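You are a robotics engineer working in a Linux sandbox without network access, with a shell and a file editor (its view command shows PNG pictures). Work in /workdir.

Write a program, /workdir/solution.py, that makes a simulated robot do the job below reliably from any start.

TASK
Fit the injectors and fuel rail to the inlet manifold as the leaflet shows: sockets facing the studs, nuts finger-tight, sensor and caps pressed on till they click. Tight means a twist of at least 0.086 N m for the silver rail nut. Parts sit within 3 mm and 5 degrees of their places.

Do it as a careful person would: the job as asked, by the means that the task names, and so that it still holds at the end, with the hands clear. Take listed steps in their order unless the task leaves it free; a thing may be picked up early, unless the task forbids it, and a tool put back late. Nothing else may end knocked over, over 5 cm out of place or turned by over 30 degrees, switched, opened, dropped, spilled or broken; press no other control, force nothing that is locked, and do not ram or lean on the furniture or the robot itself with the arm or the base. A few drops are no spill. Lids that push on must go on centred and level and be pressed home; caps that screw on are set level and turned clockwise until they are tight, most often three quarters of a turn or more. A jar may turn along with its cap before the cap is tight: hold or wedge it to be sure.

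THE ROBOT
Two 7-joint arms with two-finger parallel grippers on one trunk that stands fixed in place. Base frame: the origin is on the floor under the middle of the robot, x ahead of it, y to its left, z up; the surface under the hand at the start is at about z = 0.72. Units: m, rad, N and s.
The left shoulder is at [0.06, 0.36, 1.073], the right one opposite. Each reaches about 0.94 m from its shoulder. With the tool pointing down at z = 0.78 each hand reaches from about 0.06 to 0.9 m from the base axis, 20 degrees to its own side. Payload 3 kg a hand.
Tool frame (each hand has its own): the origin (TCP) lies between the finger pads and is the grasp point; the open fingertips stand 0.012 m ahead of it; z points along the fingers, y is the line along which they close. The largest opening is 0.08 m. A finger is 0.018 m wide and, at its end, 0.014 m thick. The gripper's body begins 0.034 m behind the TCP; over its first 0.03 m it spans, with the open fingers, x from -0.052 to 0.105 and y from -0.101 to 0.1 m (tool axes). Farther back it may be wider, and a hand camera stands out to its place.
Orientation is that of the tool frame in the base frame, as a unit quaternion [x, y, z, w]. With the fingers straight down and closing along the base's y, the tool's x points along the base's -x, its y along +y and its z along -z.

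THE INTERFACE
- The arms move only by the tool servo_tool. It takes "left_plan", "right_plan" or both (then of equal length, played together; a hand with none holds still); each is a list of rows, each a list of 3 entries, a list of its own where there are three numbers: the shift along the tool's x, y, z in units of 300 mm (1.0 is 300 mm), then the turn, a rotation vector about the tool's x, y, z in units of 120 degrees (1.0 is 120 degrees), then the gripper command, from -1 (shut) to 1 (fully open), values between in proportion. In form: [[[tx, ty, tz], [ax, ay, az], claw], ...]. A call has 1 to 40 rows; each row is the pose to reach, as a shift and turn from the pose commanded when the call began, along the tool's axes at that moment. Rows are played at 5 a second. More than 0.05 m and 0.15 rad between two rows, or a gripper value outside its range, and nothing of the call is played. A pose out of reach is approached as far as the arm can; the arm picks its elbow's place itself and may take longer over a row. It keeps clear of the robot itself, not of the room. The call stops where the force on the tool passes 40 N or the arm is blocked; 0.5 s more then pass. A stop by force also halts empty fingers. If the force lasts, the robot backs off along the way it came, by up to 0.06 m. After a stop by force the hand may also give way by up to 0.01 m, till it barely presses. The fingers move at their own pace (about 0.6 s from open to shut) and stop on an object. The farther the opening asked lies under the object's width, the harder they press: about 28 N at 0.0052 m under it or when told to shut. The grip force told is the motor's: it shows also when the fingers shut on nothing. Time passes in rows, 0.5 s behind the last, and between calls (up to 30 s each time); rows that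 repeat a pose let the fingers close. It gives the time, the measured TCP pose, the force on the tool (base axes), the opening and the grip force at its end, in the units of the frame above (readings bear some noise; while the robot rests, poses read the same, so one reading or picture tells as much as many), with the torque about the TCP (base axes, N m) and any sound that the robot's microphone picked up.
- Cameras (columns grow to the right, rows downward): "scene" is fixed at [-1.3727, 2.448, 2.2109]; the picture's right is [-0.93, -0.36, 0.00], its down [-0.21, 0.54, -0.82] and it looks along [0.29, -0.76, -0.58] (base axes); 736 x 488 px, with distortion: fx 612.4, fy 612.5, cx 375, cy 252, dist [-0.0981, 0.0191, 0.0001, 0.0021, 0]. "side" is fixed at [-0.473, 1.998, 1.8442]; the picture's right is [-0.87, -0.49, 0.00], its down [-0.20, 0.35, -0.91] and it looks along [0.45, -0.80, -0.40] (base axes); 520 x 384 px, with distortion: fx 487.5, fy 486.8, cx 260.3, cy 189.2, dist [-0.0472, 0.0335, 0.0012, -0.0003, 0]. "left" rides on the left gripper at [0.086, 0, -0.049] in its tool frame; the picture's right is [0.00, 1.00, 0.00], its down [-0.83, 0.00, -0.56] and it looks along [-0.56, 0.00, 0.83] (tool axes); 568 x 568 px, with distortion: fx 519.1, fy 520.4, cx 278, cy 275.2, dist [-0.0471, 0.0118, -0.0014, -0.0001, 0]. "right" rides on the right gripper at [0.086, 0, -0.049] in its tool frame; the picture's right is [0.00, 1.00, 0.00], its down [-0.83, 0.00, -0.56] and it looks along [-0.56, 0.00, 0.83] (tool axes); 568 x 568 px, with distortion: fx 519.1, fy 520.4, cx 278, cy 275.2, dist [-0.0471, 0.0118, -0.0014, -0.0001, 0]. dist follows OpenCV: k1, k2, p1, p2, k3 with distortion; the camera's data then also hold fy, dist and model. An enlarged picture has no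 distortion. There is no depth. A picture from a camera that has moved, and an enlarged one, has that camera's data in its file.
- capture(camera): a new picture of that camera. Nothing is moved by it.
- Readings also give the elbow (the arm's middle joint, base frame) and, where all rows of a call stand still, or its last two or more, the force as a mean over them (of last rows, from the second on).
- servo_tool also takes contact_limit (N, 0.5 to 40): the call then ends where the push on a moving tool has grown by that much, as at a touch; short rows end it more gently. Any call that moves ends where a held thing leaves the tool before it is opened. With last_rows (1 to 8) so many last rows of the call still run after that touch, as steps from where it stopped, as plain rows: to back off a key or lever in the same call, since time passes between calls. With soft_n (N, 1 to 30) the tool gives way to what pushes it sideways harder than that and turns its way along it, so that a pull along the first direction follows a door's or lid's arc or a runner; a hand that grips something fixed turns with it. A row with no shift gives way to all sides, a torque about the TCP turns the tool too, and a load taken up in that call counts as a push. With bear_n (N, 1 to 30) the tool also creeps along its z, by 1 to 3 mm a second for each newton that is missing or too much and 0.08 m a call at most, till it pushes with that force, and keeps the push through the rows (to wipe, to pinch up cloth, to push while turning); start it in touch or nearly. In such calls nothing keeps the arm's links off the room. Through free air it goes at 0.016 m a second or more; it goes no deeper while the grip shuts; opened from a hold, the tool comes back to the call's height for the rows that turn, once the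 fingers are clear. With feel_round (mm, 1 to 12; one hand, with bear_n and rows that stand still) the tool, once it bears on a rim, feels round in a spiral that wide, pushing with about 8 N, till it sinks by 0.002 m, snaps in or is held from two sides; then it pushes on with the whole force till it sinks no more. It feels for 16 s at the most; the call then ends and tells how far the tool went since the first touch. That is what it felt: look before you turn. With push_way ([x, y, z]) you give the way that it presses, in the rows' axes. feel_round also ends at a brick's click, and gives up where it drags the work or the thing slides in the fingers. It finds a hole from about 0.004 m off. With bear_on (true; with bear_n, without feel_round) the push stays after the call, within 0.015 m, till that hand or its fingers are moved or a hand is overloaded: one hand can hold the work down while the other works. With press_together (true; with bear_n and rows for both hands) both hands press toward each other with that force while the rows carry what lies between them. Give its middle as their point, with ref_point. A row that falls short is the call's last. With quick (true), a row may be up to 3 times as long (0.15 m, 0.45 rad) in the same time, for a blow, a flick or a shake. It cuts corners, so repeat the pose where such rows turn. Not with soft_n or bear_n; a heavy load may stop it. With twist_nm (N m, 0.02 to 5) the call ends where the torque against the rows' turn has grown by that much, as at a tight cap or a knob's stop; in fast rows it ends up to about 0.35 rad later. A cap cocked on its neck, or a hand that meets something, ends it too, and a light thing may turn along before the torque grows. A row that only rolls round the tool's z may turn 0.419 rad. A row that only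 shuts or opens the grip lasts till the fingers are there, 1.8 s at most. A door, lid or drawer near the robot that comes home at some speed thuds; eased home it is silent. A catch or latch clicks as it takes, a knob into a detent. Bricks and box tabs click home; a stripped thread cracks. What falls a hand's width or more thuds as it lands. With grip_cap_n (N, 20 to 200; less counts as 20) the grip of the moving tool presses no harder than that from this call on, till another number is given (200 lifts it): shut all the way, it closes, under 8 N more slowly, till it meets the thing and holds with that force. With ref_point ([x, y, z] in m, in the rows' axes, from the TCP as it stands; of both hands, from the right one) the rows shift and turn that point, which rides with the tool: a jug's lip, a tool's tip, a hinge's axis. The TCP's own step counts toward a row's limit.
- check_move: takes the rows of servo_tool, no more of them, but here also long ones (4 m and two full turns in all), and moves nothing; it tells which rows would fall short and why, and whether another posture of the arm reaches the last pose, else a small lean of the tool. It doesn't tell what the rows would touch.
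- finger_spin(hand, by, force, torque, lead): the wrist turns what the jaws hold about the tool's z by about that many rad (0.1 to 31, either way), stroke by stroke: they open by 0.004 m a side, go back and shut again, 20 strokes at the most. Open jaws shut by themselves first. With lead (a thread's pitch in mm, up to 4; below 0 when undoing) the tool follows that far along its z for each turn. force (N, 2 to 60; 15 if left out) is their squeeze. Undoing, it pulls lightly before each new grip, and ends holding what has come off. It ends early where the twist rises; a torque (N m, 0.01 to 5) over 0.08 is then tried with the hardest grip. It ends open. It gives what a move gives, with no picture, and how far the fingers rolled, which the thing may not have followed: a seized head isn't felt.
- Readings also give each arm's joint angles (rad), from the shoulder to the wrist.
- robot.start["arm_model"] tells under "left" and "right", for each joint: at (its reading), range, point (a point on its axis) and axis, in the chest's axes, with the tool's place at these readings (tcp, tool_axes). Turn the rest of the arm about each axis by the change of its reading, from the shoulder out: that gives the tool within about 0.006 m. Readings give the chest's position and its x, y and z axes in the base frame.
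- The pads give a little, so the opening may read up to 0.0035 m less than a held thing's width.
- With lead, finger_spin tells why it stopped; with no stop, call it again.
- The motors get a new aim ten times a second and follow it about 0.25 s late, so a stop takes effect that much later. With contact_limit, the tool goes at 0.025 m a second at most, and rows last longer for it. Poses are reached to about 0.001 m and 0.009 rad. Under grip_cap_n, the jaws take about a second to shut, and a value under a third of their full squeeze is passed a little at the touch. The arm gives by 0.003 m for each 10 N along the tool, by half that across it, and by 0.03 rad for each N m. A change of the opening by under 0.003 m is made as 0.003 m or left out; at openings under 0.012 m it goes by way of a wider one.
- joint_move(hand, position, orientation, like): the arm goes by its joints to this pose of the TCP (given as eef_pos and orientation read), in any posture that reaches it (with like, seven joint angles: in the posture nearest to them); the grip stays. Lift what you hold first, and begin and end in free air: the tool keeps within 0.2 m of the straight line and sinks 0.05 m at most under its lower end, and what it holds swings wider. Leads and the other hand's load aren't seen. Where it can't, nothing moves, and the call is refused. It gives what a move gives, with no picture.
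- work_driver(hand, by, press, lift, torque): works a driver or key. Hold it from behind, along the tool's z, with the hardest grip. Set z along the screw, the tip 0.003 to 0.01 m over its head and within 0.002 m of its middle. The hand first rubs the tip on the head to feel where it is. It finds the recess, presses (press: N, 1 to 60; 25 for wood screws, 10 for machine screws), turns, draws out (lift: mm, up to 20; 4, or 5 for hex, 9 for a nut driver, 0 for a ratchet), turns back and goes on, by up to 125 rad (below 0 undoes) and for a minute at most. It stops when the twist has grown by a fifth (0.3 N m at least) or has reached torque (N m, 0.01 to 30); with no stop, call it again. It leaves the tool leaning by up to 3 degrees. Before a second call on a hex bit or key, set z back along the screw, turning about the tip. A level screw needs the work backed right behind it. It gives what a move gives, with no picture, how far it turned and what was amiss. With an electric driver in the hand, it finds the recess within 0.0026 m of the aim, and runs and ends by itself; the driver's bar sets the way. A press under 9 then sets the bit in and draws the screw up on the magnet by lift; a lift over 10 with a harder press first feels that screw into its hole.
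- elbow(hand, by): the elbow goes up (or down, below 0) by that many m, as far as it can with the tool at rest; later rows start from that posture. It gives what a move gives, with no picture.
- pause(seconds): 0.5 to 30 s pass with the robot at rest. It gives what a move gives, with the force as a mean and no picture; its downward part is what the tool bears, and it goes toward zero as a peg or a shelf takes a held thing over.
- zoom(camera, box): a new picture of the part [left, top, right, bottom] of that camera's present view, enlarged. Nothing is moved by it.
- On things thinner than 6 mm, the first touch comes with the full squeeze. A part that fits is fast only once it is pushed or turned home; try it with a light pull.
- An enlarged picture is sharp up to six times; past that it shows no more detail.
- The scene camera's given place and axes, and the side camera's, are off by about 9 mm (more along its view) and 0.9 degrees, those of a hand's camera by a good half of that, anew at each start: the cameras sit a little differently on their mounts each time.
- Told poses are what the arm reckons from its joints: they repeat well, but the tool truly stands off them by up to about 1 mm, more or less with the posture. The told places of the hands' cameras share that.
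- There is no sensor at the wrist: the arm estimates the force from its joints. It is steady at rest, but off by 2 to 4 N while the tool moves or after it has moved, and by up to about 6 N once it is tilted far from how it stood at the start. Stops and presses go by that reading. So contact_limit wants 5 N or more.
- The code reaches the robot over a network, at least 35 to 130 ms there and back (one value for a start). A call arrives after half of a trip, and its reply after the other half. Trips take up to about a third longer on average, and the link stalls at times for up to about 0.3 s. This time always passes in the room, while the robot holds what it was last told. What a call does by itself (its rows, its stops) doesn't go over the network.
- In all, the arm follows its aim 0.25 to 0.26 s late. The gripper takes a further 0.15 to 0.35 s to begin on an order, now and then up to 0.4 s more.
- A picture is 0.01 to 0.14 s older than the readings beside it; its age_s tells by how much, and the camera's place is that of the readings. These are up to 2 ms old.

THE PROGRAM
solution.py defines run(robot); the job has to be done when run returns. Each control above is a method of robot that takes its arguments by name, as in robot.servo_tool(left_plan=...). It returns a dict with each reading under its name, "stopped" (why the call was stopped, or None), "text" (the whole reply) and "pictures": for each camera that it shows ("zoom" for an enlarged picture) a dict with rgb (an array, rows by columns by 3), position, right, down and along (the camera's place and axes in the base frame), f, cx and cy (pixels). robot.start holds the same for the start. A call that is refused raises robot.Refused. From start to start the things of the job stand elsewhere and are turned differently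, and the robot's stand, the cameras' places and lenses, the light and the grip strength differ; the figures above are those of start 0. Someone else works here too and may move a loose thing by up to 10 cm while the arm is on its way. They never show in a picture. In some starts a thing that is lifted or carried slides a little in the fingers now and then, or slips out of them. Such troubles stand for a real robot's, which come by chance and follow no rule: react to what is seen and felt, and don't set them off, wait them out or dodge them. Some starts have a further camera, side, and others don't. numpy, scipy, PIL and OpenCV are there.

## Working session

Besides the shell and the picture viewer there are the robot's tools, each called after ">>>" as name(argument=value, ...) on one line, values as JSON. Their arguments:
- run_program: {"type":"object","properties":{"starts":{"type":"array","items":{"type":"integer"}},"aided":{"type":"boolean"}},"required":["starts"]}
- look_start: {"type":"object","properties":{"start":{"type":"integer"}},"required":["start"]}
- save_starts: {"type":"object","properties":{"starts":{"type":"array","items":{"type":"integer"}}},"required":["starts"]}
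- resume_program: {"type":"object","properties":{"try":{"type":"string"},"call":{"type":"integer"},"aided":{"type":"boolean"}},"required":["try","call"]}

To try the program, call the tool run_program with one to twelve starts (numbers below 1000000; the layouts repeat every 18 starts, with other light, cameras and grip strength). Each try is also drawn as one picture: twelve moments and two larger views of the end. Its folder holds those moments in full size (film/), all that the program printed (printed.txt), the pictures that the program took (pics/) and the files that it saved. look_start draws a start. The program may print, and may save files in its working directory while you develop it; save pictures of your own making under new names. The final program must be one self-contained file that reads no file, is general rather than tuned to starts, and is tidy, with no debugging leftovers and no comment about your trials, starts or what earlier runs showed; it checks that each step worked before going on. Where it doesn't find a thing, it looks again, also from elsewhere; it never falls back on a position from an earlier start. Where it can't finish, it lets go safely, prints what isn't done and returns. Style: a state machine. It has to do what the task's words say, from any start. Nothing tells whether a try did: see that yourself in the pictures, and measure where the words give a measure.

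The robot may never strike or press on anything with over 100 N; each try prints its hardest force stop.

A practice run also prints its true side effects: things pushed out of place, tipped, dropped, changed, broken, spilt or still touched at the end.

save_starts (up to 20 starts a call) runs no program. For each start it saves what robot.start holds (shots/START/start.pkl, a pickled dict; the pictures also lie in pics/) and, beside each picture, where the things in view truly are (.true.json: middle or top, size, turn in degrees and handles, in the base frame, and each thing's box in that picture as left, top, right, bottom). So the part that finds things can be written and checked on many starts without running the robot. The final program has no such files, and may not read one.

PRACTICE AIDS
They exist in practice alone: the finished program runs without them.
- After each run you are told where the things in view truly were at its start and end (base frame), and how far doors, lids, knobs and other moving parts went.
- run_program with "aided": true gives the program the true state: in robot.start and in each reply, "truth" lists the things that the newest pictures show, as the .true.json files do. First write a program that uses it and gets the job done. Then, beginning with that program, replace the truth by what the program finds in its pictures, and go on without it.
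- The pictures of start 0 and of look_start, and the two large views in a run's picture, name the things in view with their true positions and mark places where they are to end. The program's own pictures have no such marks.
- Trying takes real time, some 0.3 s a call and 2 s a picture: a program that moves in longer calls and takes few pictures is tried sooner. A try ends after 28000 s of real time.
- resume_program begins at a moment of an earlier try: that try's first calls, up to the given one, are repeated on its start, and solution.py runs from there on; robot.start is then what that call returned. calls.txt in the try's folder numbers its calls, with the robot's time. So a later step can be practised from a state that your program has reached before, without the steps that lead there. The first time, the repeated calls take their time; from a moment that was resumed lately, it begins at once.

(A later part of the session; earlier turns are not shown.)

```bash
cd /workdir; cat src/c_vision.py
```

```text
# ---------------------------------------------------------------------------------------------
# Pictures, and fitting shapes to them
# ---------------------------------------------------------------------------------------------

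class Camera:
    """What has been learnt about a hand camera: its place on the tool and its colour cast."""

    def __init__(self, mount):
        self.mount = mount
        self.cast = None


class View:
    """An undistorted picture from a hand camera."""

    def __init__(self, picture, camera, tool, opening):
        self.rgb = picture['rgb'].astype(np.float32)
        self.f, self.centre = picture['f'], np.array([picture['cx'], picture['cy']])
        self.size = np.array(self.rgb.shape[1::-1])
        self.camera, self.tool = camera, tool
        self.fingers = [solid for T in finger_poses(opening) for solid in FINGER.placed(tool @ T)]

    @property
    def place(self):
        return self.tool @ self.camera.mount

    @property
    def eye(self):
        return self.place[:3, 3]

    def project(self, points):
        local = apply(inverse(self.place), points)
        depth = np.maximum(local[..., 2], 0.01)
        return local[..., :2] / depth[..., None] * self.f + self.centre, depth

    def rays(self, pixels):
        """Directions through pixels, of unit depth."""
        flat = (np.asarray(pixels) - self.centre) / self.f
        return np.concatenate([flat, np.ones_like(flat[..., :1])], -1) @ self.place[:3, :3].T

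    def on_level(self, pixel, height):
        ray = self.rays(pixel)
        return self.eye + ray * (height - self.eye[2]) / min(ray[2], -1e-3)

    def frames(self, points, border=4):
        pixels, _ = self.project(points)
        return ((pixels > border) & (pixels < self.size - 1 - border)).all(-1)

    def shows(self, point, blockers=(), border=4):
        return self.frames(point, border) and not hidden([*blockers, *self.fingers], self.eye, point[None])[0]

    @cached_property
    def tones(self):
        """Redness, blueness and brightness on a log scale, with the bench at zero."""
        level = np.log(cv2.GaussianBlur(self.rgb, (0, 0), 0.7) + 6)
        tones = np.dstack([level[..., 0] - level[..., 1], level[..., 2] - level[..., 1], level.max(-1)])
        some = tones[::4, ::4].reshape(-1, 3)
        cast, tolerance = ((0.06, -0.24), 0.15) if self.camera.cast is None else (self.camera.cast, 0.05)
        bench = (np.abs(some[:, :2] - cast) < tolerance).all(1)
        if bench.mean() > 0.3 or self.camera.cast is None:
            cast = np.median(some[bench, :2], 0) if bench.any() else np.array(cast)
            self.camera.cast = cast if self.camera.cast is None else self.camera.cast
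        return tones - np.float32([*cast, np.percentile(some[:, 2], 65)])

    @cached_property
    def smooth(self):
        return cv2.GaussianBlur(np.sqrt(self.rgb + 8), (0, 0), 0.8)

    def steps(self, pixels, normals, reach):
        """Where the colour steps along lines through pixels: offsets in pixels, and weights."""
        k = np.arange(-reach - 2, reach + 3, dtype=np.float32)
        line = pixels[:, None] + k[None, :, None] * normals[:, None]
        across = normals[:, None, ::-1] * (1.5, -1.5)
        profile = sum(cv2.remap(self.smooth, (line + s * across).astype(np.float32), None, cv2.INTER_LINEAR,
                                borderMode=cv2.BORDER_REPLICATE) for s in (-1, 0, 1)) / 3
        slope = norm(profile[:, 2:] - profile[:, :-2])
        a, b, c = slope[:, :-2], slope[:, 1:-1], slope[:, 2:]
        peak = (b > a) & (b >= c) & (b > 0.15)
        return k[2:-2] + np.where(peak, 0.5 * (a - c) / np.minimum(a - 2 * b + c, -1e-6), 0), peak * b * b / (b * b + 0.25)


def likeness(tones, colour):
    """How well pixels fit a colour, from -1 to 1."""
    red, blue, bright = np.moveaxis(tones, -1, 0)
    dull = np.minimum(0.3 - np.abs(red), 0.45 - blue + red) / 0.06
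    if colour == GREEN:
        fit = np.minimum(-red - blue - 0.6, -red - 0.25) / 0.2
    elif colour == BLUE:
        fit = (blue - red - 1.0) / 0.1
    elif colour == RED:
        fit = (red - 0.6) / 0.15
    elif colour == YELLOW:
        fit = np.minimum(-blue - 2 * np.maximum(red, 0.08) - 0.02, red + 0.3) / 0.12
    elif colour == BLACK:
        fit = np.minimum.reduce([(-bright - 0.4) / 0.15, (blue - 0.18 * bright - 0.22) / 0.05, (0.45 - blue + red) / 0.08])
    elif colour == PLATE:
        fit = np.minimum(blue - red - 0.42, 1.05 - blue + red) / 0.08
    elif colour == WOOD:
        fit = np.minimum(red - 0.09, -blue - 0.05) / 0.05
    elif colour == METAL:
        fit = np.minimum(np.maximum((blue - 0.065) / 0.035, -0.6), dull)
        fit = np.minimum(fit, np.maximum((bright + 1.0) / 0.25, 0))
    else:
        fit = np.minimum((blue - 0.05) / 0.03, dull if colour == GREY else 1)
    return np.clip(fit, -1, 1)


def paint(canvas, solids, pixels, depths, value=None):
    """Draw solids in their colours, far ones first, given their corners' pixels and depths."""
    ends = np.cumsum([0] + [len(solid.corners) for solid in solids])
    nearness = np.add.reduceat(depths, ends[:-1]) / np.diff(ends) if solids else []
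    fine = np.clip(pixels * 16, -2e5, 2e5).round().astype(np.int32)
    for k in np.argsort(nearness)[::-1]:
        cv2.fillConvexPoly(canvas, cv2.convexHull(fine[ends[k]:ends[k + 1]]), value or solids[k].colour, shift=4)
    return canvas


def silhouette(view, solids, grow=0):
    """The pixels of a view that solids cover."""
    mask = np.zeros(view.rgb.shape[:2], np.uint8)
    if solids:
        paint(mask, solids, *view.project(np.vstack([solid.corners for solid in solids])), value=1)
    return cv2.dilate(mask, np.ones((2 * grow + 1, 2 * grow + 1))) > 0


class Patch:
    """The piece of a view around a point, which tells how well a shape's colours lie on it."""

    def __init__(self, view, shape, point, slack, known=(), mask=None):
        self.view, self.shape, self.to_camera = view, shape, inverse(view.place)
        pixel, depth = view.project(point)
        half = (shape.radius + slack) * view.f / depth
        self.scale = min(2.0, 60 / half)
        self.origin, count = pixel - half, round(2 * half * self.scale)
        self.grain = depth / view.f / self.scale
        self.weight = 0.2 / depth
        self.area = (self.grain / MM) ** 2 * self.weight
        grid = np.stack(np.meshgrid(np.arange(count), np.arange(count)), -1) / self.scale + self.origin
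        tones = cv2.remap(view.tones, grid.astype(np.float32), None, cv2.INTER_LINEAR)
        front = (view.eye + view.rays(grid) * (depth - min(shape.radius, 12 * MM))).reshape(-1, 3)
        self.open = (((grid > 0) & (grid < view.size - 1)).all(-1)
                     & ~hidden([*known, *view.fingers], view.eye, front).reshape(count, count))
        if mask is not None:
            self.open &= cv2.remap(mask.astype(np.uint8), grid.astype(np.float32), None, cv2.INTER_NEAREST) > 0
        self.behind = np.zeros((count, count), np.uint8)
        for low in (True, False):
            if solids := [solid for solid in known if (solid.colour == PLATE) == low]:
                paint(self.behind, solids, *self._project(np.vstack([solid.corners for solid in solids]), np.eye(4)))
        self.fits = np.zeros((PAPER + 1, count, count), np.float32)
        for colour in {solid.colour for solid in shape.solids}:
            taken = np.isin(self.behind, (GREY, METAL, PAPER) if colour in (GREY, METAL, PAPER) else colour)
            self.fits[colour] = likeness(tones, colour) * self.open * ~taken
        self.bare = np.abs(tones[..., 1]) < 0.09
        self.index = np.arange(count * count)

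    def _project(self, points, T):
        local = apply(self.to_camera @ T, points)
        depth = np.maximum(local[:, 2], 0.01)
        return (local[:, :2] / depth[:, None] * self.view.f + self.view.centre - self.origin) * self.scale, depth

    def _labels(self, T):
        return paint(np.zeros(self.open.shape, np.uint8), self.shape.solids, *self._project(self.shape.corners, T))

    def score(self, T):
        labels = self._labels(T).ravel()
        return self.fits.ravel()[labels.astype(np.intp) * len(labels) + self.index].sum() * self.area

    def best_score(self, T):
        """What the score would be if all that shows of the shape had its colours, and how much shows."""
        covered = self._labels(T) > 0
        return (covered & self.open).sum() * self.area, (covered & self.open).sum() / max(covered.sum(), 1)

    def spill(self, T, colour):
        """The share of a band round the shape that has its colour too, or is neither bench nor a known thing."""
        away = cv2.distanceTransform((self._labels(T) == 0).astype(np.uint8), cv2.DIST_L2, 3) * self.grain
        band = (away > 2 * MM) & (away < 5 * MM) & self.open
        return ((self.fits[colour] > 0) | (~self.bare & (self.behind == 0)))[band].sum() / max(band.sum(), 1)


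def climb(patches, T, pivot, axes, step, finest=0.2 * MM, outer=np.eye(4)):
    """Shift and turn a shape along some axes of an outer frame while its colours fit better."""
    lever = 0.6 * patches[0].shape.radius
    best = sum(patch.score(T) for patch in patches)
    while step >= finest:
        for _ in range(12):
            before = best
            for axis in axes:
                for sign in (1, -1):
                    frame = pose(outer, apply(T, pivot))
                    trial = frame @ nudge(np.eye(6)[axis] * sign * (step if axis < 3 else step / lever)) @ inverse(frame) @ T
                    score = sum(patch.score(trial) for patch in patches)
                    if score > best:
                        best, T = score, trial
                        break
            if best == before:
                break
        step /= 2
    return best, T


def quality(patches, T):
    """How well a shape's colours fit, from -1 to 1."""
    return sum(patch.score(T) for patch in patches) / max(sum(patch.best_score(T)[0] for patch in patches), 1.0)


def edge_terms(view, shape, T, blockers, blur):
    """For each edge point in sight: its place, how its pixel follows a shift, and the steps near it."""
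    eye, back = view.eye, inverse(T)
    points, tangents, probes = shape.edges(apply(back, eye))
    points, tangents, probes = apply(T, points), tangents @ T[:3, :3].T, apply(T, probes)
    keep = np.flatnonzero(view.frames(points, 6))
    keep = keep[~hidden([*shape.placed(T), *blockers, *view.fingers], eye, probes[keep])]
    if len(keep) < 5:
        return None
    pixels, depth = view.project(points[keep])
    normals = unit((view.project(points[keep] + 1e-4 * tangents[keep])[0] - pixels)[:, ::-1] * (1, -1))
    scale = view.f / depth
    slope = np.column_stack([normals, -(normals * (pixels - view.centre)).sum(1) / view.f]) * scale[:, None]
    width = np.maximum(blur * scale, 0.7)
    return points[keep], slope @ view.place[:3, :3].T, width, view.steps(pixels, normals, min(60, math.ceil(3 * width.max()) + 1))


def lever_terms(points, slopes, frame):
    """How the pixels follow a small shift and turn in a frame."""
    slopes = slopes @ frame[:3, :3]
    return np.hstack([slopes, np.cross(apply(inverse(frame), points), slopes)])


def fit_edges(shape, T, views, spread, blur, frame=None, blockers=(), calibrate=False):
    """Move a shape till its edges lie on the pictures'; give its pose and the share of edges found.

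    spread is how far it may shift (mm) and turn (degrees) in the frame, blur how far off the edges
    may be at first. To calibrate, the camera's mount and each view's own small error move too.
    """
    frame = pose(None, apply(T, shape.middle)) if frame is None else frame
    units = np.array([MM] * 3 + [DEG] * 3)
    sigma = np.maximum(spread, 1e-3) * units
    if calibrate:
        sigma = np.concatenate([sigma, (4, 4, 10, 0.6, 0.6, 0.6) * units] + [(0.3, 0.3, 0.3, 0.03, 0.03, 0.03) * units] * len(views))
    x, start, found = np.zeros(len(sigma)), T, 0.0
    mount = views[0].camera.mount
    for width in np.geomspace(blur, 0.12 * MM, round(2 * math.log(blur / MM) + 6)):
        terms = []
        for k, view in enumerate(views):
            if (seen := edge_terms(view, shape, T, blockers, width)) is not None:
                points, slopes, widths, (offsets, weights) = seen
                J = np.zeros((len(points), len(x)))
                J[:, :6] = lever_terms(points, slopes, frame)
                if calibrate:
                    J[:, 6:12] = J[:, 12 + 6 * k:18 + 6 * k] = -lever_terms(points, slopes, view.place)
                    offsets = offsets - (J[:, 12:] @ x[12:])[:, None]
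                terms.append((J, widths, offsets, weights))
        if not terms:
            return start, 0.0
        dx = np.zeros(len(x))
        for _ in range(6):
            H, g, shares = np.diag(sigma ** -2.0), -x / sigma ** 2, []
            for J, widths, offsets, weights in terms:
                near = weights * np.exp(-0.5 * ((offsets - (J @ dx)[:, None]) / widths[:, None]) ** 2)
                total = near.sum(1)
                weight = total / (total + 0.15) / widths ** 2 * shape.spacing / 6
                H += J.T @ (J * weight[:, None])
                g += J.T @ (weight * (near * offsets).sum(1) / np.maximum(total, 1e-9))
                shares.append(near.max(1))
            dx = np.linalg.solve(H, g)
        x += dx
        T, found = frame @ nudge(x[:6]) @ inverse(frame) @ start, np.concatenate(shares).mean()
        if calibrate:
            views[0].camera.mount = mount @ nudge(x[6:12])
    return T, found
```

```bash
cd /workdir; cat src/d_bench.py
```

```text
# ---------------------------------------------------------------------------------------------
# What is where on the bench
# ---------------------------------------------------------------------------------------------

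BENCH_HEIGHT = 0.72
LEVEL, FREE = (0, 1, 5), range(6)


@dataclass(eq=False)
class Part:
    kind: Kind
    pose: np.ndarray
    views: list = field(default_factory=list)
    trust: float = 1.0      # how well it fits its pictures
    merit: float = 0.0      # how much of them it explains
    fitted: bool = False
    standing: bool = False  # in a hole or on a peg
    inspected: bool = False
    clicked: bool = False

    @property
    def point(self):
        return apply(self.pose, self.kind.key)

    @property
    def solids(self):
        return self.kind.shape.placed(self.pose)


def blobs(mask):
    """The middles and areas of the connected pieces of a mask."""
    mask = cv2.morphologyEx(mask.astype(np.uint8), cv2.MORPH_OPEN, np.ones((3, 3)))
    _, _, stats, middles = cv2.connectedComponentsWithStats(mask)
    return list(zip(middles[1:], stats[1:, cv2.CC_STAT_AREA]))


def pixels_of(mask, step=4):
    return np.argwhere(mask[::step, ::step])[:, ::-1] * float(step)


class Bench:
    """The bench top with the manifold, its holders, the leaflet and the parts."""

    def __init__(self):
        self.height = BENCH_HEIGHT
        self.outline = self.manifold = self.leaflet = None
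        self.parts = []
        self.refuted = []       # where a closer look has shown no part

    @property
    def fixture(self):
        if self.manifold is None:
            return []
        return [solid for shape in (MANIFOLD, RACK, BLOCK) for solid in shape.placed(self.manifold)]

    @property
    def card(self):
        return [] if self.leaflet is None else LEAFLET.placed(self.leaflet)

    def solids(self, without=None):
        return self.fixture + self.card + [solid for part in self.parts if part is not without for solid in part.solids]

    def loose(self, kind):
        return [part for part in self.parts if part.kind is kind and not part.fitted]

    def missing(self, kind):
        return kind.count - sum(part.kind is kind for part in self.parts)

    def ground(self, view, pixels):
        rays = view.rays(pixels)
        return view.eye + rays * ((self.height - view.eye[2]) / np.minimum(rays[..., 2:], -1e-3))

    def top_mask(self, view):
        """The pixels whose rays end on the bench top."""
        points = self.ground(view, np.stack(np.meshgrid(*(np.arange(0, n, 8.0) + 4 for n in view.size)), -1))
        sides = np.roll(self.outline, -1, 0) - self.outline
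        to = points[..., None, :2] - self.outline
        inside = (sides[:, 0] * to[..., 1] - sides[:, 1] * to[..., 0] >= 0).all(-1)
        return cv2.resize(inside.astype(np.uint8), tuple(view.size), interpolation=cv2.INTER_NEAREST) > 0

    def find_outline(self, views):
        points = []
        for view in views:
            plain = (np.abs(view.tones[..., :2]) < 0.05).all(-1).astype(np.uint8)
            plain = cv2.morphologyEx(cv2.medianBlur(plain, 5), cv2.MORPH_OPEN, np.ones((31, 31)))
            points.append(self.ground(view, pixels_of(plain))[:, :2])
        points = np.vstack(points)
        self.outline = cv2.convexHull(points[norm(points) < 1.6].astype(np.float32))[:, 0].astype(float)

    def find_large(self, shape, colour, views, starts):
        """Place a large thing that stands on the bench where most of its colour is seen."""
        masks = [self.top_mask(view) & ~silhouette(view, self.fixture + view.fingers, 8) for view in views]
        seen = [self.ground(view, pixels_of(cv2.medianBlur(((likeness(view.tones, colour) > 0) & mask).astype(np.uint8), 15)))
                for view, mask in zip(views, masks)]
        if sum(map(len, seen)) < 300:
            return None
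        middle = np.median(np.vstack(seen), 0)
        best = np.argsort([-(norm(points - middle) < shape.radius).sum() for points in seen])[:3]
        patches = [Patch(views[k], shape, middle, 0.08, mask=masks[k]) for k in best]
        poses = [pose(None, middle) @ spin @ shift(-x) for spin in spins(18) for x in starts]
        poses.sort(key=lambda T: -sum(patch.score(T) for patch in patches))
        _, T = max((climb(patches, T, shape.middle, LEVEL, 32 * MM, 1 * MM) for T in poses[:6]), key=lambda found: found[0])
        return T if quality(patches, T) > 0.4 else None

    def patches(self, kind, point, views, part=None, slack=8 * MM):
        known = self.solids(part)
        ahead = [(view, point + unit(view.eye - point) * 12 * MM) for view in views]
        near = sorted((view for view, front in ahead if view.shows(front, known)), key=lambda view: norm(view.eye - point))
        slack += norm(kind.key - kind.shape.middle)
        return [Patch(view, kind.shape, point, slack, known) for view in near[:3]]

    def leans(self, kind, T):
        """Whether a part may rest on the manifold or a holder and not just on the bench."""
        return distance(self.fixture, apply(T, kind.shape.skin)).min() < 1.5 * MM

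    def explain(self, kind, view, pixel, views):
        """The part of a kind that best explains a blob."""
        options = []
        for point in self.seeds(kind, view, pixel, views):
            patches = self.patches(kind, point, views)
            raised = point[2] > self.height + 20 * MM or distance(self.fixture, point[None])[0] < 12 * MM
            found = []
            for rest in kind.rests if patches else ():
                height = apply(rest, kind.key)[2]
                x, y, z = (point if raised else view.on_level(pixel, self.height + height)) - height * EZ
                upright = kind.symmetry > 1 and abs(rest[2, 2]) > 0.99
                poses = [shift(x, y, z) @ spin @ rest for spin in spins(1 if upright else 18)]
                if raised and not upright:
                    poses += [T @ shift(*kind.key) @ turn(tip * np.cross(rest[2, :3], EZ)) @ shift(*-kind.key)
                              for T in poses for tip in (-0.6, 0.6)]
                poses.sort(key=lambda T: -sum(patch.score(T) for patch in patches))
                found += [climb(patches, T, kind.key, FREE if raised else LEVEL, kind.shape.radius / 5, 0.4 * MM)
                          for T in poses[:2]]
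            found.sort(key=lambda entry: -entry[0])
            options += [self.judge(kind, T, patches, raised) for score, T in found[:4] if score > max(0.8 * found[0][0], 0)]
        return max(options, key=lambda part: part.merit, default=None)

    def judge(self, kind, T, patches, raised, part=None):
        """Fit a part's edges, and weigh how well it then explains the pictures."""
        views, blockers = [patch.view for patch in patches], self.solids(part)
        free = raised or self.leans(kind, T)
        spread = (2, 2, 3, 6, 6, 6) if free else (2, 2, 0.3, 0, 0, 6)
        if not free and kind is NUT:
            spread = (2, 2, 0.3, 0, 0, 30)
        T, found = fit_edges(kind.shape, T, views, spread, 1.5 * MM, blockers=blockers)
        shown = max(patch.best_score(T)[1] for patch in patches)
        spill = np.mean([patch.spill(T, kind.colour) for patch in patches])
        trust = (quality(patches, T) - spill) * min(1.0, shown / 0.6) * min(1.0, found / 0.5) ** 2
        area = sum(patch.score(T) for patch in patches) / sum(patch.weight * patch.best_score(T)[1] + 1e-6 for patch in patches)
        usual = angle(T[2, :3], kind.ups[0]) < 10 * DEG or kind.symmetry == 1
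        merit = max(area, 0) * (found + 0.3) * (1 - spill) * (1.12 if usual else 1) * (0.95 if raised else 1)
        return Part(kind, T, views, trust, merit)

    def refit(self, part, views):
        """The part as new views, together with its old ones, show it; None if it isn't there."""
        kind = part.kind
        fresh = self.patches(kind, part.point, views, part)
        if not fresh:
            return None
        raised = part.standing or part.fitted or self.leans(kind, part.pose)
        patches = self.patches(kind, part.point, views + part.views, part) if raised else fresh
        _, T = climb(patches, part.pose, kind.key, FREE if raised else LEVEL, 2 * MM)
        return self.judge(kind, T, patches, raised, part) if quality(fresh, T) > 0.2 else None

    def in_hand(self, part, view):
        """The pose of a held part, which may have slid or swung between the pads."""
        shape, guess, known = part.kind.shape, part.pose, self.solids(part)
        patches = [Patch(view, shape, apply(guess, shape.middle), 15 * MM, known)]
        down = unit(np.cross(view.tool[:3, 1], np.cross(-EZ, view.tool[:3, 1])))
        frame = pose(np.column_stack([np.cross(view.tool[:3, 1], down), view.tool[:3, 1], down]), view.tool[:3, 3])
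        slid = max((climb(patches, moved(guess, by * down), apply(inverse(guess), frame[:3, 3]), (2, 4), 2 * MM, outer=frame)
                    for by in (0, 5 * MM, 10 * MM)), key=lambda found: found[0])[1]
        fits = [fit_edges(shape, T, [view], (1, 0.3, 1.5, 0.5, 4, 0.5), 1.5 * MM, frame, known) for T in (guess, slid)]
        merits = [found + quality(patches, T) - doubt for (T, found), doubt in zip(fits, (0, 0.05))]
        return fits[np.argmax(merits)][0]

    def near_seat(self, part, home, views):
        """The pose of a part that should sit at home, but may stand proud or turned; None if it isn't there."""
        shape, known = part.kind.shape, self.solids(part)
        patches = [Patch(view, shape, apply(home, shape.middle), 15 * MM, known) for view in views]
        proud = max((climb(patches, moved(home, by * EZ), part.kind.key, (2, 3, 4, 5), 2 * MM) for by in (0, 6 * MM, 12 * MM)),
                    key=lambda found: found[0])[1]
        spread = (0.7, 0.7, 2, 2, 2, 30 if part.kind is NUT else 5)
        starts = [home @ spin for spin in spins(3 if part.kind is NUT else 1, math.pi / 3)]
        fits = [fit_edges(shape, T, views, spread, 1.5 * MM, blockers=known) for T in (proud, *starts)]
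        merits = [found + quality(patches, T) - 0.1 * (k == 0) for k, (T, found) in enumerate(fits)]
        return fits[np.argmax(merits)][0] if max(merits) > 0.45 else None

    def drift(self, view, shape):
        """By how much a close view shows the fixture off its known place, as the arm's own errors make it."""
        blockers = [solid for part in self.parts for solid in part.solids]
        T, found = fit_edges(shape, self.manifold, [view], (0.8, 0.8, 0.6, 0, 0, 0), 1.2 * MM, blockers=blockers)
        return (T[:3, 3] - self.manifold[:3, 3]) * (found > 0.35)

    def seeds(self, kind, view, pixel, views):
        """Where along a blob's ray a part may be: on the bench, or on the fixture if other views agree."""
        low = view.on_level(pixel, self.height + apply(kind.rests[0], kind.key)[2])
        points = low + unit(view.eye - low) * np.arange(4, 170, 2)[:, None] * MM
        room = distance(self.fixture, points)
        if room.min() < 0:
            points, room = points[np.flatnonzero(room < 0)[-1]:], room[np.flatnonzero(room < 0)[-1]:]
        if not ((room > 3 * MM) & (room < 18 * MM)).any():
            return [low]
        points = points[(room > 3 * MM) & (room < 18 * MM)]
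        votes = -points[:, 2]
        for other in views:
            pixels = other.project(points)[0][:, None] + list(itertools.product((-4, 0, 4), repeat=2))
            tones = cv2.remap(other.tones, pixels.astype(np.float32), None, cv2.INTER_LINEAR)
            votes = votes + (likeness(tones, kind.colour).mean(1) + 1) * other.frames(points)
        return [low, points[votes.argmax()]]

    def scan(self, views, fresh=None):
        """Add the parts that the views, or the fresh ones among them, show and that aren't known yet."""
        fresh = fresh or views
        tops = [self.top_mask(view) & ~silhouette(view, self.card + view.fingers, 5) for view in fresh]
        for colour in (BLUE, YELLOW, GREEN, RED, BLACK, METAL):
            kinds = [kind for kind in KINDS if kind.colour == colour and (self.missing(kind) or self.loose(kind))]
            wanted = any(self.missing(kind) for kind in kinds)
            found = []
            for view, top in zip(fresh, tops) if kinds else ():
                skip = [solid for solid in self.fixture
                        if not wanted or colour in (BLACK, METAL) or solid.colour == colour]
                skip += [solid for part in self.parts for solid in part.solids]
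                for pixel, area in blobs((likeness(view.tones, colour) > 0) & top & ~silhouette(view, skip, 3)):
                    found.append((area * (view.project(self.ground(view, pixel))[1] / view.f / MM) ** 2, pixel, view))
            for area, pixel, view in sorted(found, key=lambda blob: -blob[0]):
                column, row = pixel.round().astype(int)
                if silhouette(view, [solid for part in self.parts for solid in part.solids], 4)[row, column]:
                    continue
                options = [self.explain(kind, view, pixel, views) for kind in kinds
                           if 0.1 < area / (math.pi * kind.shape.radius * min(kind.shape.radius, 12 * MM) / MM ** 2) < 2]
                if options := [part for part in options if part and part.trust > 0.2 and not self.is_decoy(part)]:
                    self.add(max(options, key=lambda part: part.merit), views)

    def is_decoy(self, part):
        return sum(kind is part.kind and norm(point - part.point) < 0.01 for kind, point in self.refuted) > 1

    def forget(self, part):
        self.parts.remove(part)
        self.refuted.append((part.kind, part.point))

    def add(self, part, views):
        """Enter a part; if there are too many of its kind, drop the one that is least sure."""
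        self.parts.append(part)
        if self.missing(part.kind) < 0:
            def sureness(other):
                unseen = not any(view in other.views for view in views)
                return other.trust - (0.4 if unseen and norm(other.point - part.point) < 0.12 else 0)
            self.parts.remove(min(self.loose(part.kind), key=sureness))
```

```bash
cd /workdir; cat src/e_motion.py
```

```text
# ---------------------------------------------------------------------------------------------
# Reach, room and moves
# ---------------------------------------------------------------------------------------------

DOWN = pose(np.diag([-1.0, 1.0, -1.0]))
WIDE = 0.08


class Trouble(Exception):
    """A step did not go as planned."""


class Chain:
    """The kinematics of one arm. Every method takes many postures or poses at once."""

    EASY = np.array([0, 0.2, 0, 1.9, 0, 1.2, 0])

    def __init__(self, model, chest):
        self.zero = np.array(model['at'])
        self.low, self.high = np.array(model['range']).T
        self.points = apply(chest, model['point'])
        self.axes = unit(model['axis']) @ chest[:3, :3].T
        self.home = chest @ pose(Rotation.from_matrix(np.array(model['tool_axes']).T).as_matrix(), model['tcp'])

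    def forward(self, q):
        """The tool's pose, the Jacobian and the joints' places."""
        R, p = np.tile(np.eye(3), (len(q), 1, 1)), np.zeros((len(q), 3))
        points, axes = [], []
        for point, axis, by in zip(self.points, self.axes, (q - self.zero).T[:, :, None, None]):
            points.append(R @ point + p)
            axes.append(R @ axis)
            K = np.cross(np.eye(3), axis)
            R = R @ (np.eye(3) + np.sin(by) * K + (1 - np.cos(by)) * (K @ K))
            p = points[-1] - R @ point
        T = np.tile(np.eye(4), (len(q), 1, 1))
        T[:, :3, :3], T[:, :3, 3] = R @ self.home[:3, :3], R @ self.home[:3, 3] + p
        points, axes = np.stack(points, 1), np.stack(axes, 1)
        return T, np.concatenate([np.cross(axes, T[:, None, :3, 3] - points), axes], 2).transpose(0, 2, 1), points

    def strains(self, q):
        """For each joint, how ill at ease it is."""
        margin = np.minimum(q - self.low, self.high - q)
        cost = (np.maximum(0.5 - margin, 0) / 0.4) ** 2 + (0.03, 0.03, 0.06, 0.03, 0.06, 0.03, 0.03) * (q - self.EASY) ** 2
        cost[:, 3] += (np.maximum(0.95 - q[:, 3], 0) / 0.4) ** 2
        cost[:, 5] += (np.maximum(0.6 - q[:, 5], 0) / 0.6) ** 2 + (np.maximum(q[:, 5] - 2.2, 0) / 0.4) ** 2
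        return cost

    def strain(self, q):
        return self.strains(q).sum(1)

    def pursue(self, q, goals, steps, ease=0.0):
        """Move the joints as little as will reach the goals; give the postures and which have arrived."""
        for k in range(steps + 1):
            T, J, _ = self.forward(q)
            miss = np.hstack([goals[:, :3, 3] - T[:, :3, 3], rotation_vector(goals[:, :3, :3] @ T[:, :3, :3].transpose(0, 2, 1))])
            if k == steps:
                return q, (norm(miss[:, :3]) < 2 * MM) & (norm(miss[:, 3:]) < 0.01)
            relief = -(self.strains(q + 1e-3) - self.strains(q - 1e-3)) / 2e-3 * ease if ease and k < steps - 3 else 0 * q
            relief = relief / np.maximum(norm(relief) / 0.25, 1)[:, None]
            pull = np.linalg.solve(J @ J.transpose(0, 2, 1) + 2e-4 * np.eye(6), miss[..., None] - J @ relief[..., None])
            by = (J.transpose(0, 2, 1) @ pull)[..., 0] + relief
            q = np.clip(q + by / np.maximum(np.abs(by).max(1, keepdims=True) / 0.5, 1), self.low + 0.06, self.high - 0.06)
            q[:, 3] = np.maximum(q[:, 3], 0.52)

    def solve(self, goals):
        """The easiest postures for tool poses, and their strain; it is infinite out of reach."""
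        best, least = np.tile(self.EASY, (len(goals), 1)), np.full(len(goals), np.inf)
        wrist = goals[:, :3, 3] - 0.2 * goals[:, :3, 2] - self.points[0]
        for swivel in (0, 0.8, -0.8):
            todo = np.flatnonzero((least > 0.8) & (norm(wrist) < 0.82))
            if not len(todo):
                break
            q = np.tile(self.EASY, (len(todo), 1))
            q[:, 0] = np.arctan2(wrist[todo, 1], wrist[todo, 0]) * np.sign(self.axes[0, 2]) - swivel
            q[:, 2] = swivel
            T, J, _ = self.forward(q)
            roll = (rotation_vector(goals[todo, :3, :3] @ T[:, :3, :3].transpose(0, 2, 1)) * J[:, 3:, 6]).sum(1)
            middle = (self.low[6] + self.high[6]) / 2
            q[:, 6] = (roll - middle + math.pi) % (2 * math.pi) + middle - math.pi
            q, arrived = self.pursue(q, goals[todo], 18, ease=0.6)
            strain = np.where(arrived, self.strain(q), np.inf)
            better = strain < least[todo]
            best[todo[better]], least[todo[better]] = q[better], strain[better]
        return best, least

    def follow(self, q, path):
        """The postures along a path of poses, or None if the arm can't follow it smoothly."""
        postures = [q[None]]
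        for T in path:
            q, arrived = self.pursue(postures[-1], T[None], 2)
            if not arrived[0] or np.abs(q - postures[-1]).max() > 0.45:
                return None
            postures.append(q)
        return np.vstack(postures)


class Field:
    """The distance to a shape, looked up in a grid."""

    def __init__(self, shape, step, limit):
        self.step, self.low = step, shape.corners.min(0) - limit - step
        axes = [np.arange(low, high, step) for low, high in zip(self.low, shape.corners.max(0) + limit + 2 * step)]
        grid = np.stack(np.meshgrid(*axes, indexing='ij'), -1)
        self.values = distance(shape.solids, grid.reshape(-1, 3), limit).reshape(grid.shape[:3]).astype(np.float32)

    def least(self, poses, points):
        """For each pose of the shape, its distance to the nearest of the points."""
        result, top = [], np.array(self.values.shape) - 1
        for some in np.array_split(poses, len(poses) // 100 + 1):
            local = (points[None] - some[:, None, :3, 3]).astype(np.float32) @ some[:, :3, :3].astype(np.float32)
            index = np.clip((local - self.low) / self.step + 0.5, 0, top).astype(np.intp)
            result.append(self.values[index[..., 0], index[..., 1], index[..., 2]].min(1))
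        return np.concatenate(result)


HAND_FIELD = Field(HAND, 2 * MM, 0.03)
HAND_POINTS = np.vstack([HAND.corners[(HAND.corners[:, 2] > -0.11) | (np.abs(HAND.corners[:, :2]).max(1) > 0.03)],
                         np.array([(x, y, z) for x, z in ((16, -34), (-16, -34), (20, -38), (-20, -38)) for y in range(-80, 81, 10)]) * MM])
FINGER_POINTS = FINGER.skin[(FINGER.skin[:, 1] > 12 * MM) | (FINGER.skin[:, 2] > 5 * MM) | (np.abs(FINGER.skin[:, 0]) > 8 * MM)][::2]
FINGER_POINTS = np.vstack([FINGER_POINTS, FINGER.corners])


def finger_points(opening):
    """Points on both fingers in the tool frame, for one opening or for each of many."""
    left = FINGER_POINTS + np.multiply.outer(opening, EY / 2)[..., None, :]
    return np.concatenate([left, left * (-1, -1, 1)], -2)


def spread_out(poses, points):
    return points @ poses[:, :3, :3].transpose(0, 2, 1) + poses[:, None, :3, 3]


class Room:
    """How much room the hand has among the things on the bench; the leaflet counts as closer than it is."""

    def __init__(self, bench, without=None):
        self.height, self.solids = bench.height, bench.solids(without)
        things = [(shape, bench.manifold) for shape in (MANIFOLD, RACK, BLOCK) if bench.manifold is not None]
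        things += [(part.kind.shape, part.pose) for part in bench.parts if part is not without]
        if bench.leaflet is not None:
            things.append((LEAFLET, bench.leaflet @ shift(-8 * MM)))
            self.solids = self.solids + LEAFLET.placed(things[-1][1])
        points = np.vstack([apply(T, shape.skin) for shape, T in things] + [np.zeros((1, 3))])
        self.points = points[np.unique((points / (5 * MM)).round(), axis=0, return_index=True)[1]]

    def around(self, poses, points, floor=1):
        """The room round points that ride with each pose; the room over the bench top counts floor times."""
        at = spread_out(poses, points)
        room = distance(self.solids, at.reshape(-1, 3)).reshape(at.shape[:2])
        return np.minimum(room, (at[..., 2] - self.height) * floor).min(1)

    def fingers(self, tools, opening, floor=1):
        return self.around(tools, finger_points(opening), floor)

    def body(self, tools):
        corners = spread_out(tools, HAND.corners)
        low, high = corners.min((0, 1)) - 0.03, corners.max((0, 1)) + 0.03
        near = self.points[((self.points > low) & (self.points < high)).all(1)]
        room = self.around(tools, HAND_POINTS)
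        return np.minimum(room, HAND_FIELD.least(tools, near)) if len(near) else room

    def links(self, joints):
        """The room round the wrist and the forearm, given the joints' places."""
        at = joints[:, None, 5] + np.array([0, 0.25, 0.5])[:, None] * (joints[:, None, 3] - joints[:, None, 5])
        room = np.minimum(distance(self.solids, at.reshape(-1, 3), 0.12).reshape(at.shape[:2]), at[..., 2] - self.height)
        return room.min(1) - 0.085


def divided(way, step=0.04, arc=0.13):
    """Evenly spaced poses along a way, without its first."""
    path = []
    for A, B in zip(way, way[1:]):
        length, swept = gap(A, B)
        count = max(1, math.ceil(length / step), math.ceil(swept / arc))
        path += [between(A, B, (k + 1) / count) for k in range(count)]
    return path


def at_height(T, z):
    return moved(T, max(z - T[2, 3], 0) * EZ)


class Arm:
    """One arm with its gripper and camera."""

    def __init__(self, link, name):
        self.link, self.name = link, name
        start = link.robot.start
        self.chain = Chain(link.model[name], pose(np.array(start['chest axes']).T, start['chest position']))
        self.side = np.sign(self.chain.points[0, 1])
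        self.aim = self.opening
        self.camera = None

    @property
    def tool(self):
        reading = self.link.reading
        return pose(Rotation.from_quat(reading[self.name + '_orientation']).as_matrix(), reading[self.name + '_eef_pos'])

    @property
    def joints(self):
        return np.array(self.link.reading[self.name + '_joint angles'])

    @property
    def opening(self):
        return self.link.reading[self.name + '_gripper_width']

    @property
    def force(self):
        return np.array(self.link.reading[self.name + '_wrist_force'])

    def play(self, path, opening=None, **options):
        """Take the tool through poses that lie close together; give why it stopped, if it did."""
        self.aim = self.aim if opening is None else opening
        for first in range(0, len(path), 40):
            steps = [inverse(self.tool) @ T for T in path[first:first + 40]]
            rows = [[(T[:3, 3] / 0.3).tolist(), (rotation_vector(T) / (120 * DEG)).tolist(),
                     float(np.clip(2 * self.aim / WIDE - 1, -1, 1))] for T in steps]
            if stopped := self.link.call('servo_tool', **{self.name + '_plan': rows}, **options)['stopped']:
                return stopped
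        return None

    def go(self, *way, opening=None, step=0.04, rest=0, **options):
        path = divided([self.tool, *way], step)
        return self.play(path + path[-1:] * rest, opening, **options)

    def settle(self, T, within=0.4 * MM):
        """Take up what a move has left short of a pose."""
        for _ in range(3):
            length, swept = gap(self.tool, T)
            if length < within and swept < 12 * within or length > 0.005:
                break
            self.go(T, rest=1)

    def creep(self, T, limit=8, opening=None):
        """Go slowly toward a pose till something is touched; give how much of the way is left."""
        self.go(T, step=0.005, opening=opening, contact_limit=limit)
        return gap(self.tool, T)[0]

    def push(self, force, **options):
        """Bear straight down."""
        self.play([self.tool] * 6, bear_n=force, push_way=(-self.tool[2, :3]).tolist(), **options)

    def grip(self, opening, **options):
        return self.play([self.tool], opening, **options)

    def look(self, point=None, radius=None):
        """A picture of all that the camera sees, or of what lies within a radius of a point."""
        size = self.link.picture_size
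        box = [0, 0, size, size]
        if point is not None:
            x, y, z = apply(inverse(self.tool @ self.camera.mount), point)
            half = np.clip(self.link.focus * radius / z, size / 12, size / 2)
            u, v = np.clip(size / 2 + self.link.focus * np.array([x, y]) / z, half, size - half)
            box = [float(edge) for edge in (u - half, v - half, u + half, v + half)]
        picture = self.link.call('zoom', camera=self.name, box=box)['pictures']['zoom']
        told = pose(Rotation.from_matrix(np.column_stack([picture[k] for k in ('right', 'down', 'along')])).as_matrix(),
                    picture['position'])
        if self.camera is None:
            self.told_mount = inverse(self.tool) @ told
            self.camera = Camera(self.told_mount)
        return View(picture, self.camera, pose(told @ inverse(self.told_mount), self.tool[:3, 3]), self.opening)

    def has_room(self, path, room, load, opening):
        """Whether the hand, and the points that it carries, keep clear along a path."""
        tools = np.array(divided([self.tool, *path], 0.012, 0.08))
        from_ends = np.minimum(*(norm(tools[:, :3, 3] - T[:3, 3]) for T in (self.tool, tools[-1])))
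        clear = np.minimum(room.fingers(tools, opening), room.body(tools))
        if load is not None:
            clear = np.minimum(clear, room.around(tools, load))
        return (clear >= np.minimum(0.25 * from_ends + min(clear[0], clear[-1], 4 * MM) - 2 * MM, 18 * MM)).all()

    def ways(self, goal, posture, bench):
        """Paths to a pose, from low and direct ones to high ones that keep near the robot."""
        start = self.tool
        turning = self.chain.forward(np.linspace(self.joints, posture, 5))[0]
        if gap(start, goal)[1] < 1.2:
            turning = [between(start, goal, share) for share in np.linspace(0, 1, 5)]
        for rise, fall, pull in ((0, 0, 0), (0.03, 0.03, 0), (0.08, 0.08, 0), (0.14, 0.14, 0), (0.2, 0.2, 0), (0.2, 0.2, 0.1), (0.32, 0.32, 0.05)):
            for level in (False, True) if rise else (False,):
                top = max(start[2, 3], goal[2, 3], bench.height + rise + 0.08)
                A = at_height(start, top if level else min(start[2, 3] + rise, top))
                B = at_height(goal, top if level else min(goal[2, 3] + fall, top))
                middle = [pose(R, A[:3, 3] + share * (B[:3, 3] - A[:3, 3]) - pull * math.sin(math.pi * share) * EX)
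                          for R, share in zip(turning[1:4], (0.25, 0.5, 0.75))]
                way = [start, A, *middle, B, goal]
                yield evenly([T for T, before in zip(way, [None] + way) if before is None or sum(gap(T, before)) > 1e-4])

    def travel(self, goal, bench, part=None, opening=None):
        """Go to a pose through free air, holding a part or not."""
        room = Room(bench, part)
        load = None if part is None else apply(inverse(self.tool) @ part.pose, part.kind.shape.skin[::3])
        width = max(self.opening, opening or 0)
        (posture,), (strain,) = self.chain.solve(goal[None])
        if not np.isfinite(strain):
            raise Trouble('a pose is out of reach')
        for changed in (False, True):
            for path in self.ways(goal, posture, bench):
                postures = self.chain.follow(self.joints, path) if self.has_room(path, room, load, width) else None
                if postures is not None and room.links(self.chain.forward(postures)[2]).min() > 0 and (
                        changed or self.chain.strain(postures[-1:])[0] < strain + 0.5):
                    if stopped := self.play(path + path[-1:], opening):
                        raise Trouble(stopped)
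                    if gap(self.tool, goal)[0] < 0.012 and gap(self.tool, goal)[1] < 0.05:
                        return
                    break
            if not changed:
                self.change_posture(goal, posture, bench)
        raise Trouble('there is no free way')

    def change_posture(self, goal, posture, bench):
        """Rise, and go by the joints to a place above a pose, in the posture that suits it."""
        def aloft(T):
            return pose(T, (min(T[0, 3], 0.62), T[1, 3], max(T[2, 3], bench.height + 0.3)))
        if stopped := self.go(at_height(self.tool, bench.height + 0.2), aloft(self.tool)):
            raise Trouble(stopped)
        way = np.array(divided([goal, aloft(goal)]))
        like = posture[None]
        for T in way:
            like, _ = self.chain.pursue(like, T[None], 3)
        T = self.chain.forward(like)[0][0]
        if stopped := self.link.call('joint_move', hand=self.name, position=T[:3, 3].tolist(), like=like[0].tolist(),
                                     orientation=Rotation.from_matrix(T[:3, :3]).as_quat().tolist())['stopped']:
            raise Trouble(stopped)

    def viewpoint(self, point, distances, slant, heading, bench):
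        """The tool pose from which to see a point, as near to a wished slant and heading as is easy."""
        options = list(itertools.product(distances, slant + np.array([0, -15, 15, 30]) * DEG, heading + np.arange(-5, 7) * 20 * DEG))
        tools = np.array([shift(*point) @ turn(h * EZ) @ turn(-s * EY) @ pose(np.column_stack([EY, EX, -EZ])) @ shift(z=-d)
                          @ inverse(self.camera.mount) for d, s, h in options])
        postures, cost = self.chain.solve(tools)
        room = Room(bench)
        clear = np.minimum.reduce([room.fingers(tools, WIDE), room.body(tools), room.links(self.chain.forward(postures)[2])])
        cost += [4 * abs(d - distances[0]) + 2.5 * abs(s - slant) + 1.5 * abs(h - heading) for d, s, h in options]
        cost[clear < 0.025] = np.inf
        for k in np.argsort(cost)[:np.isfinite(cost).sum()]:
            eye = (tools[k] @ self.camera.mount)[:3, 3]
            if not hidden(room.solids, eye, (point + unit(eye - point) * 0.03)[None])[0]:
                return tools[k]
        return None


def evenly(way):
    """Poses along a way, about one row of the arm apart."""
    fine = [way[0]] + divided(way, 0.005, 0.016)
    gone = np.cumsum([0] + [max(length / 0.04, swept / 0.125) for length, swept in map(gap, fine, fine[1:])])
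    marks = np.linspace(0, gone[-1], math.ceil(gone[-1] + 1e-6) + 1)[1:]
    return [fine[min(k, len(fine) - 1)] for k in np.searchsorted(gone, marks)]


class Link:
    """The robot, with the newest of its readings."""

    def __init__(self, robot):
        self.robot, self.reading = robot, dict(robot.start)
        self.model = robot.start['arm_model']
        picture = robot.start['pictures']['left']
        self.picture_size, self.focus = min(picture['rgb'].shape[:2]), picture['f']
        self.clicks = 0

    def call(self, control, **arguments):
        try:
            reply = getattr(self.robot, control)(**arguments)
        except self.robot.Refused as refusal:
            raise Trouble(f'{control} was refused: {refusal}') from None
        self.reading.update(reply)
        self.clicks += any(sound in str(reply.get('heard')) for sound in ('snap', 'click'))
        return reply
```

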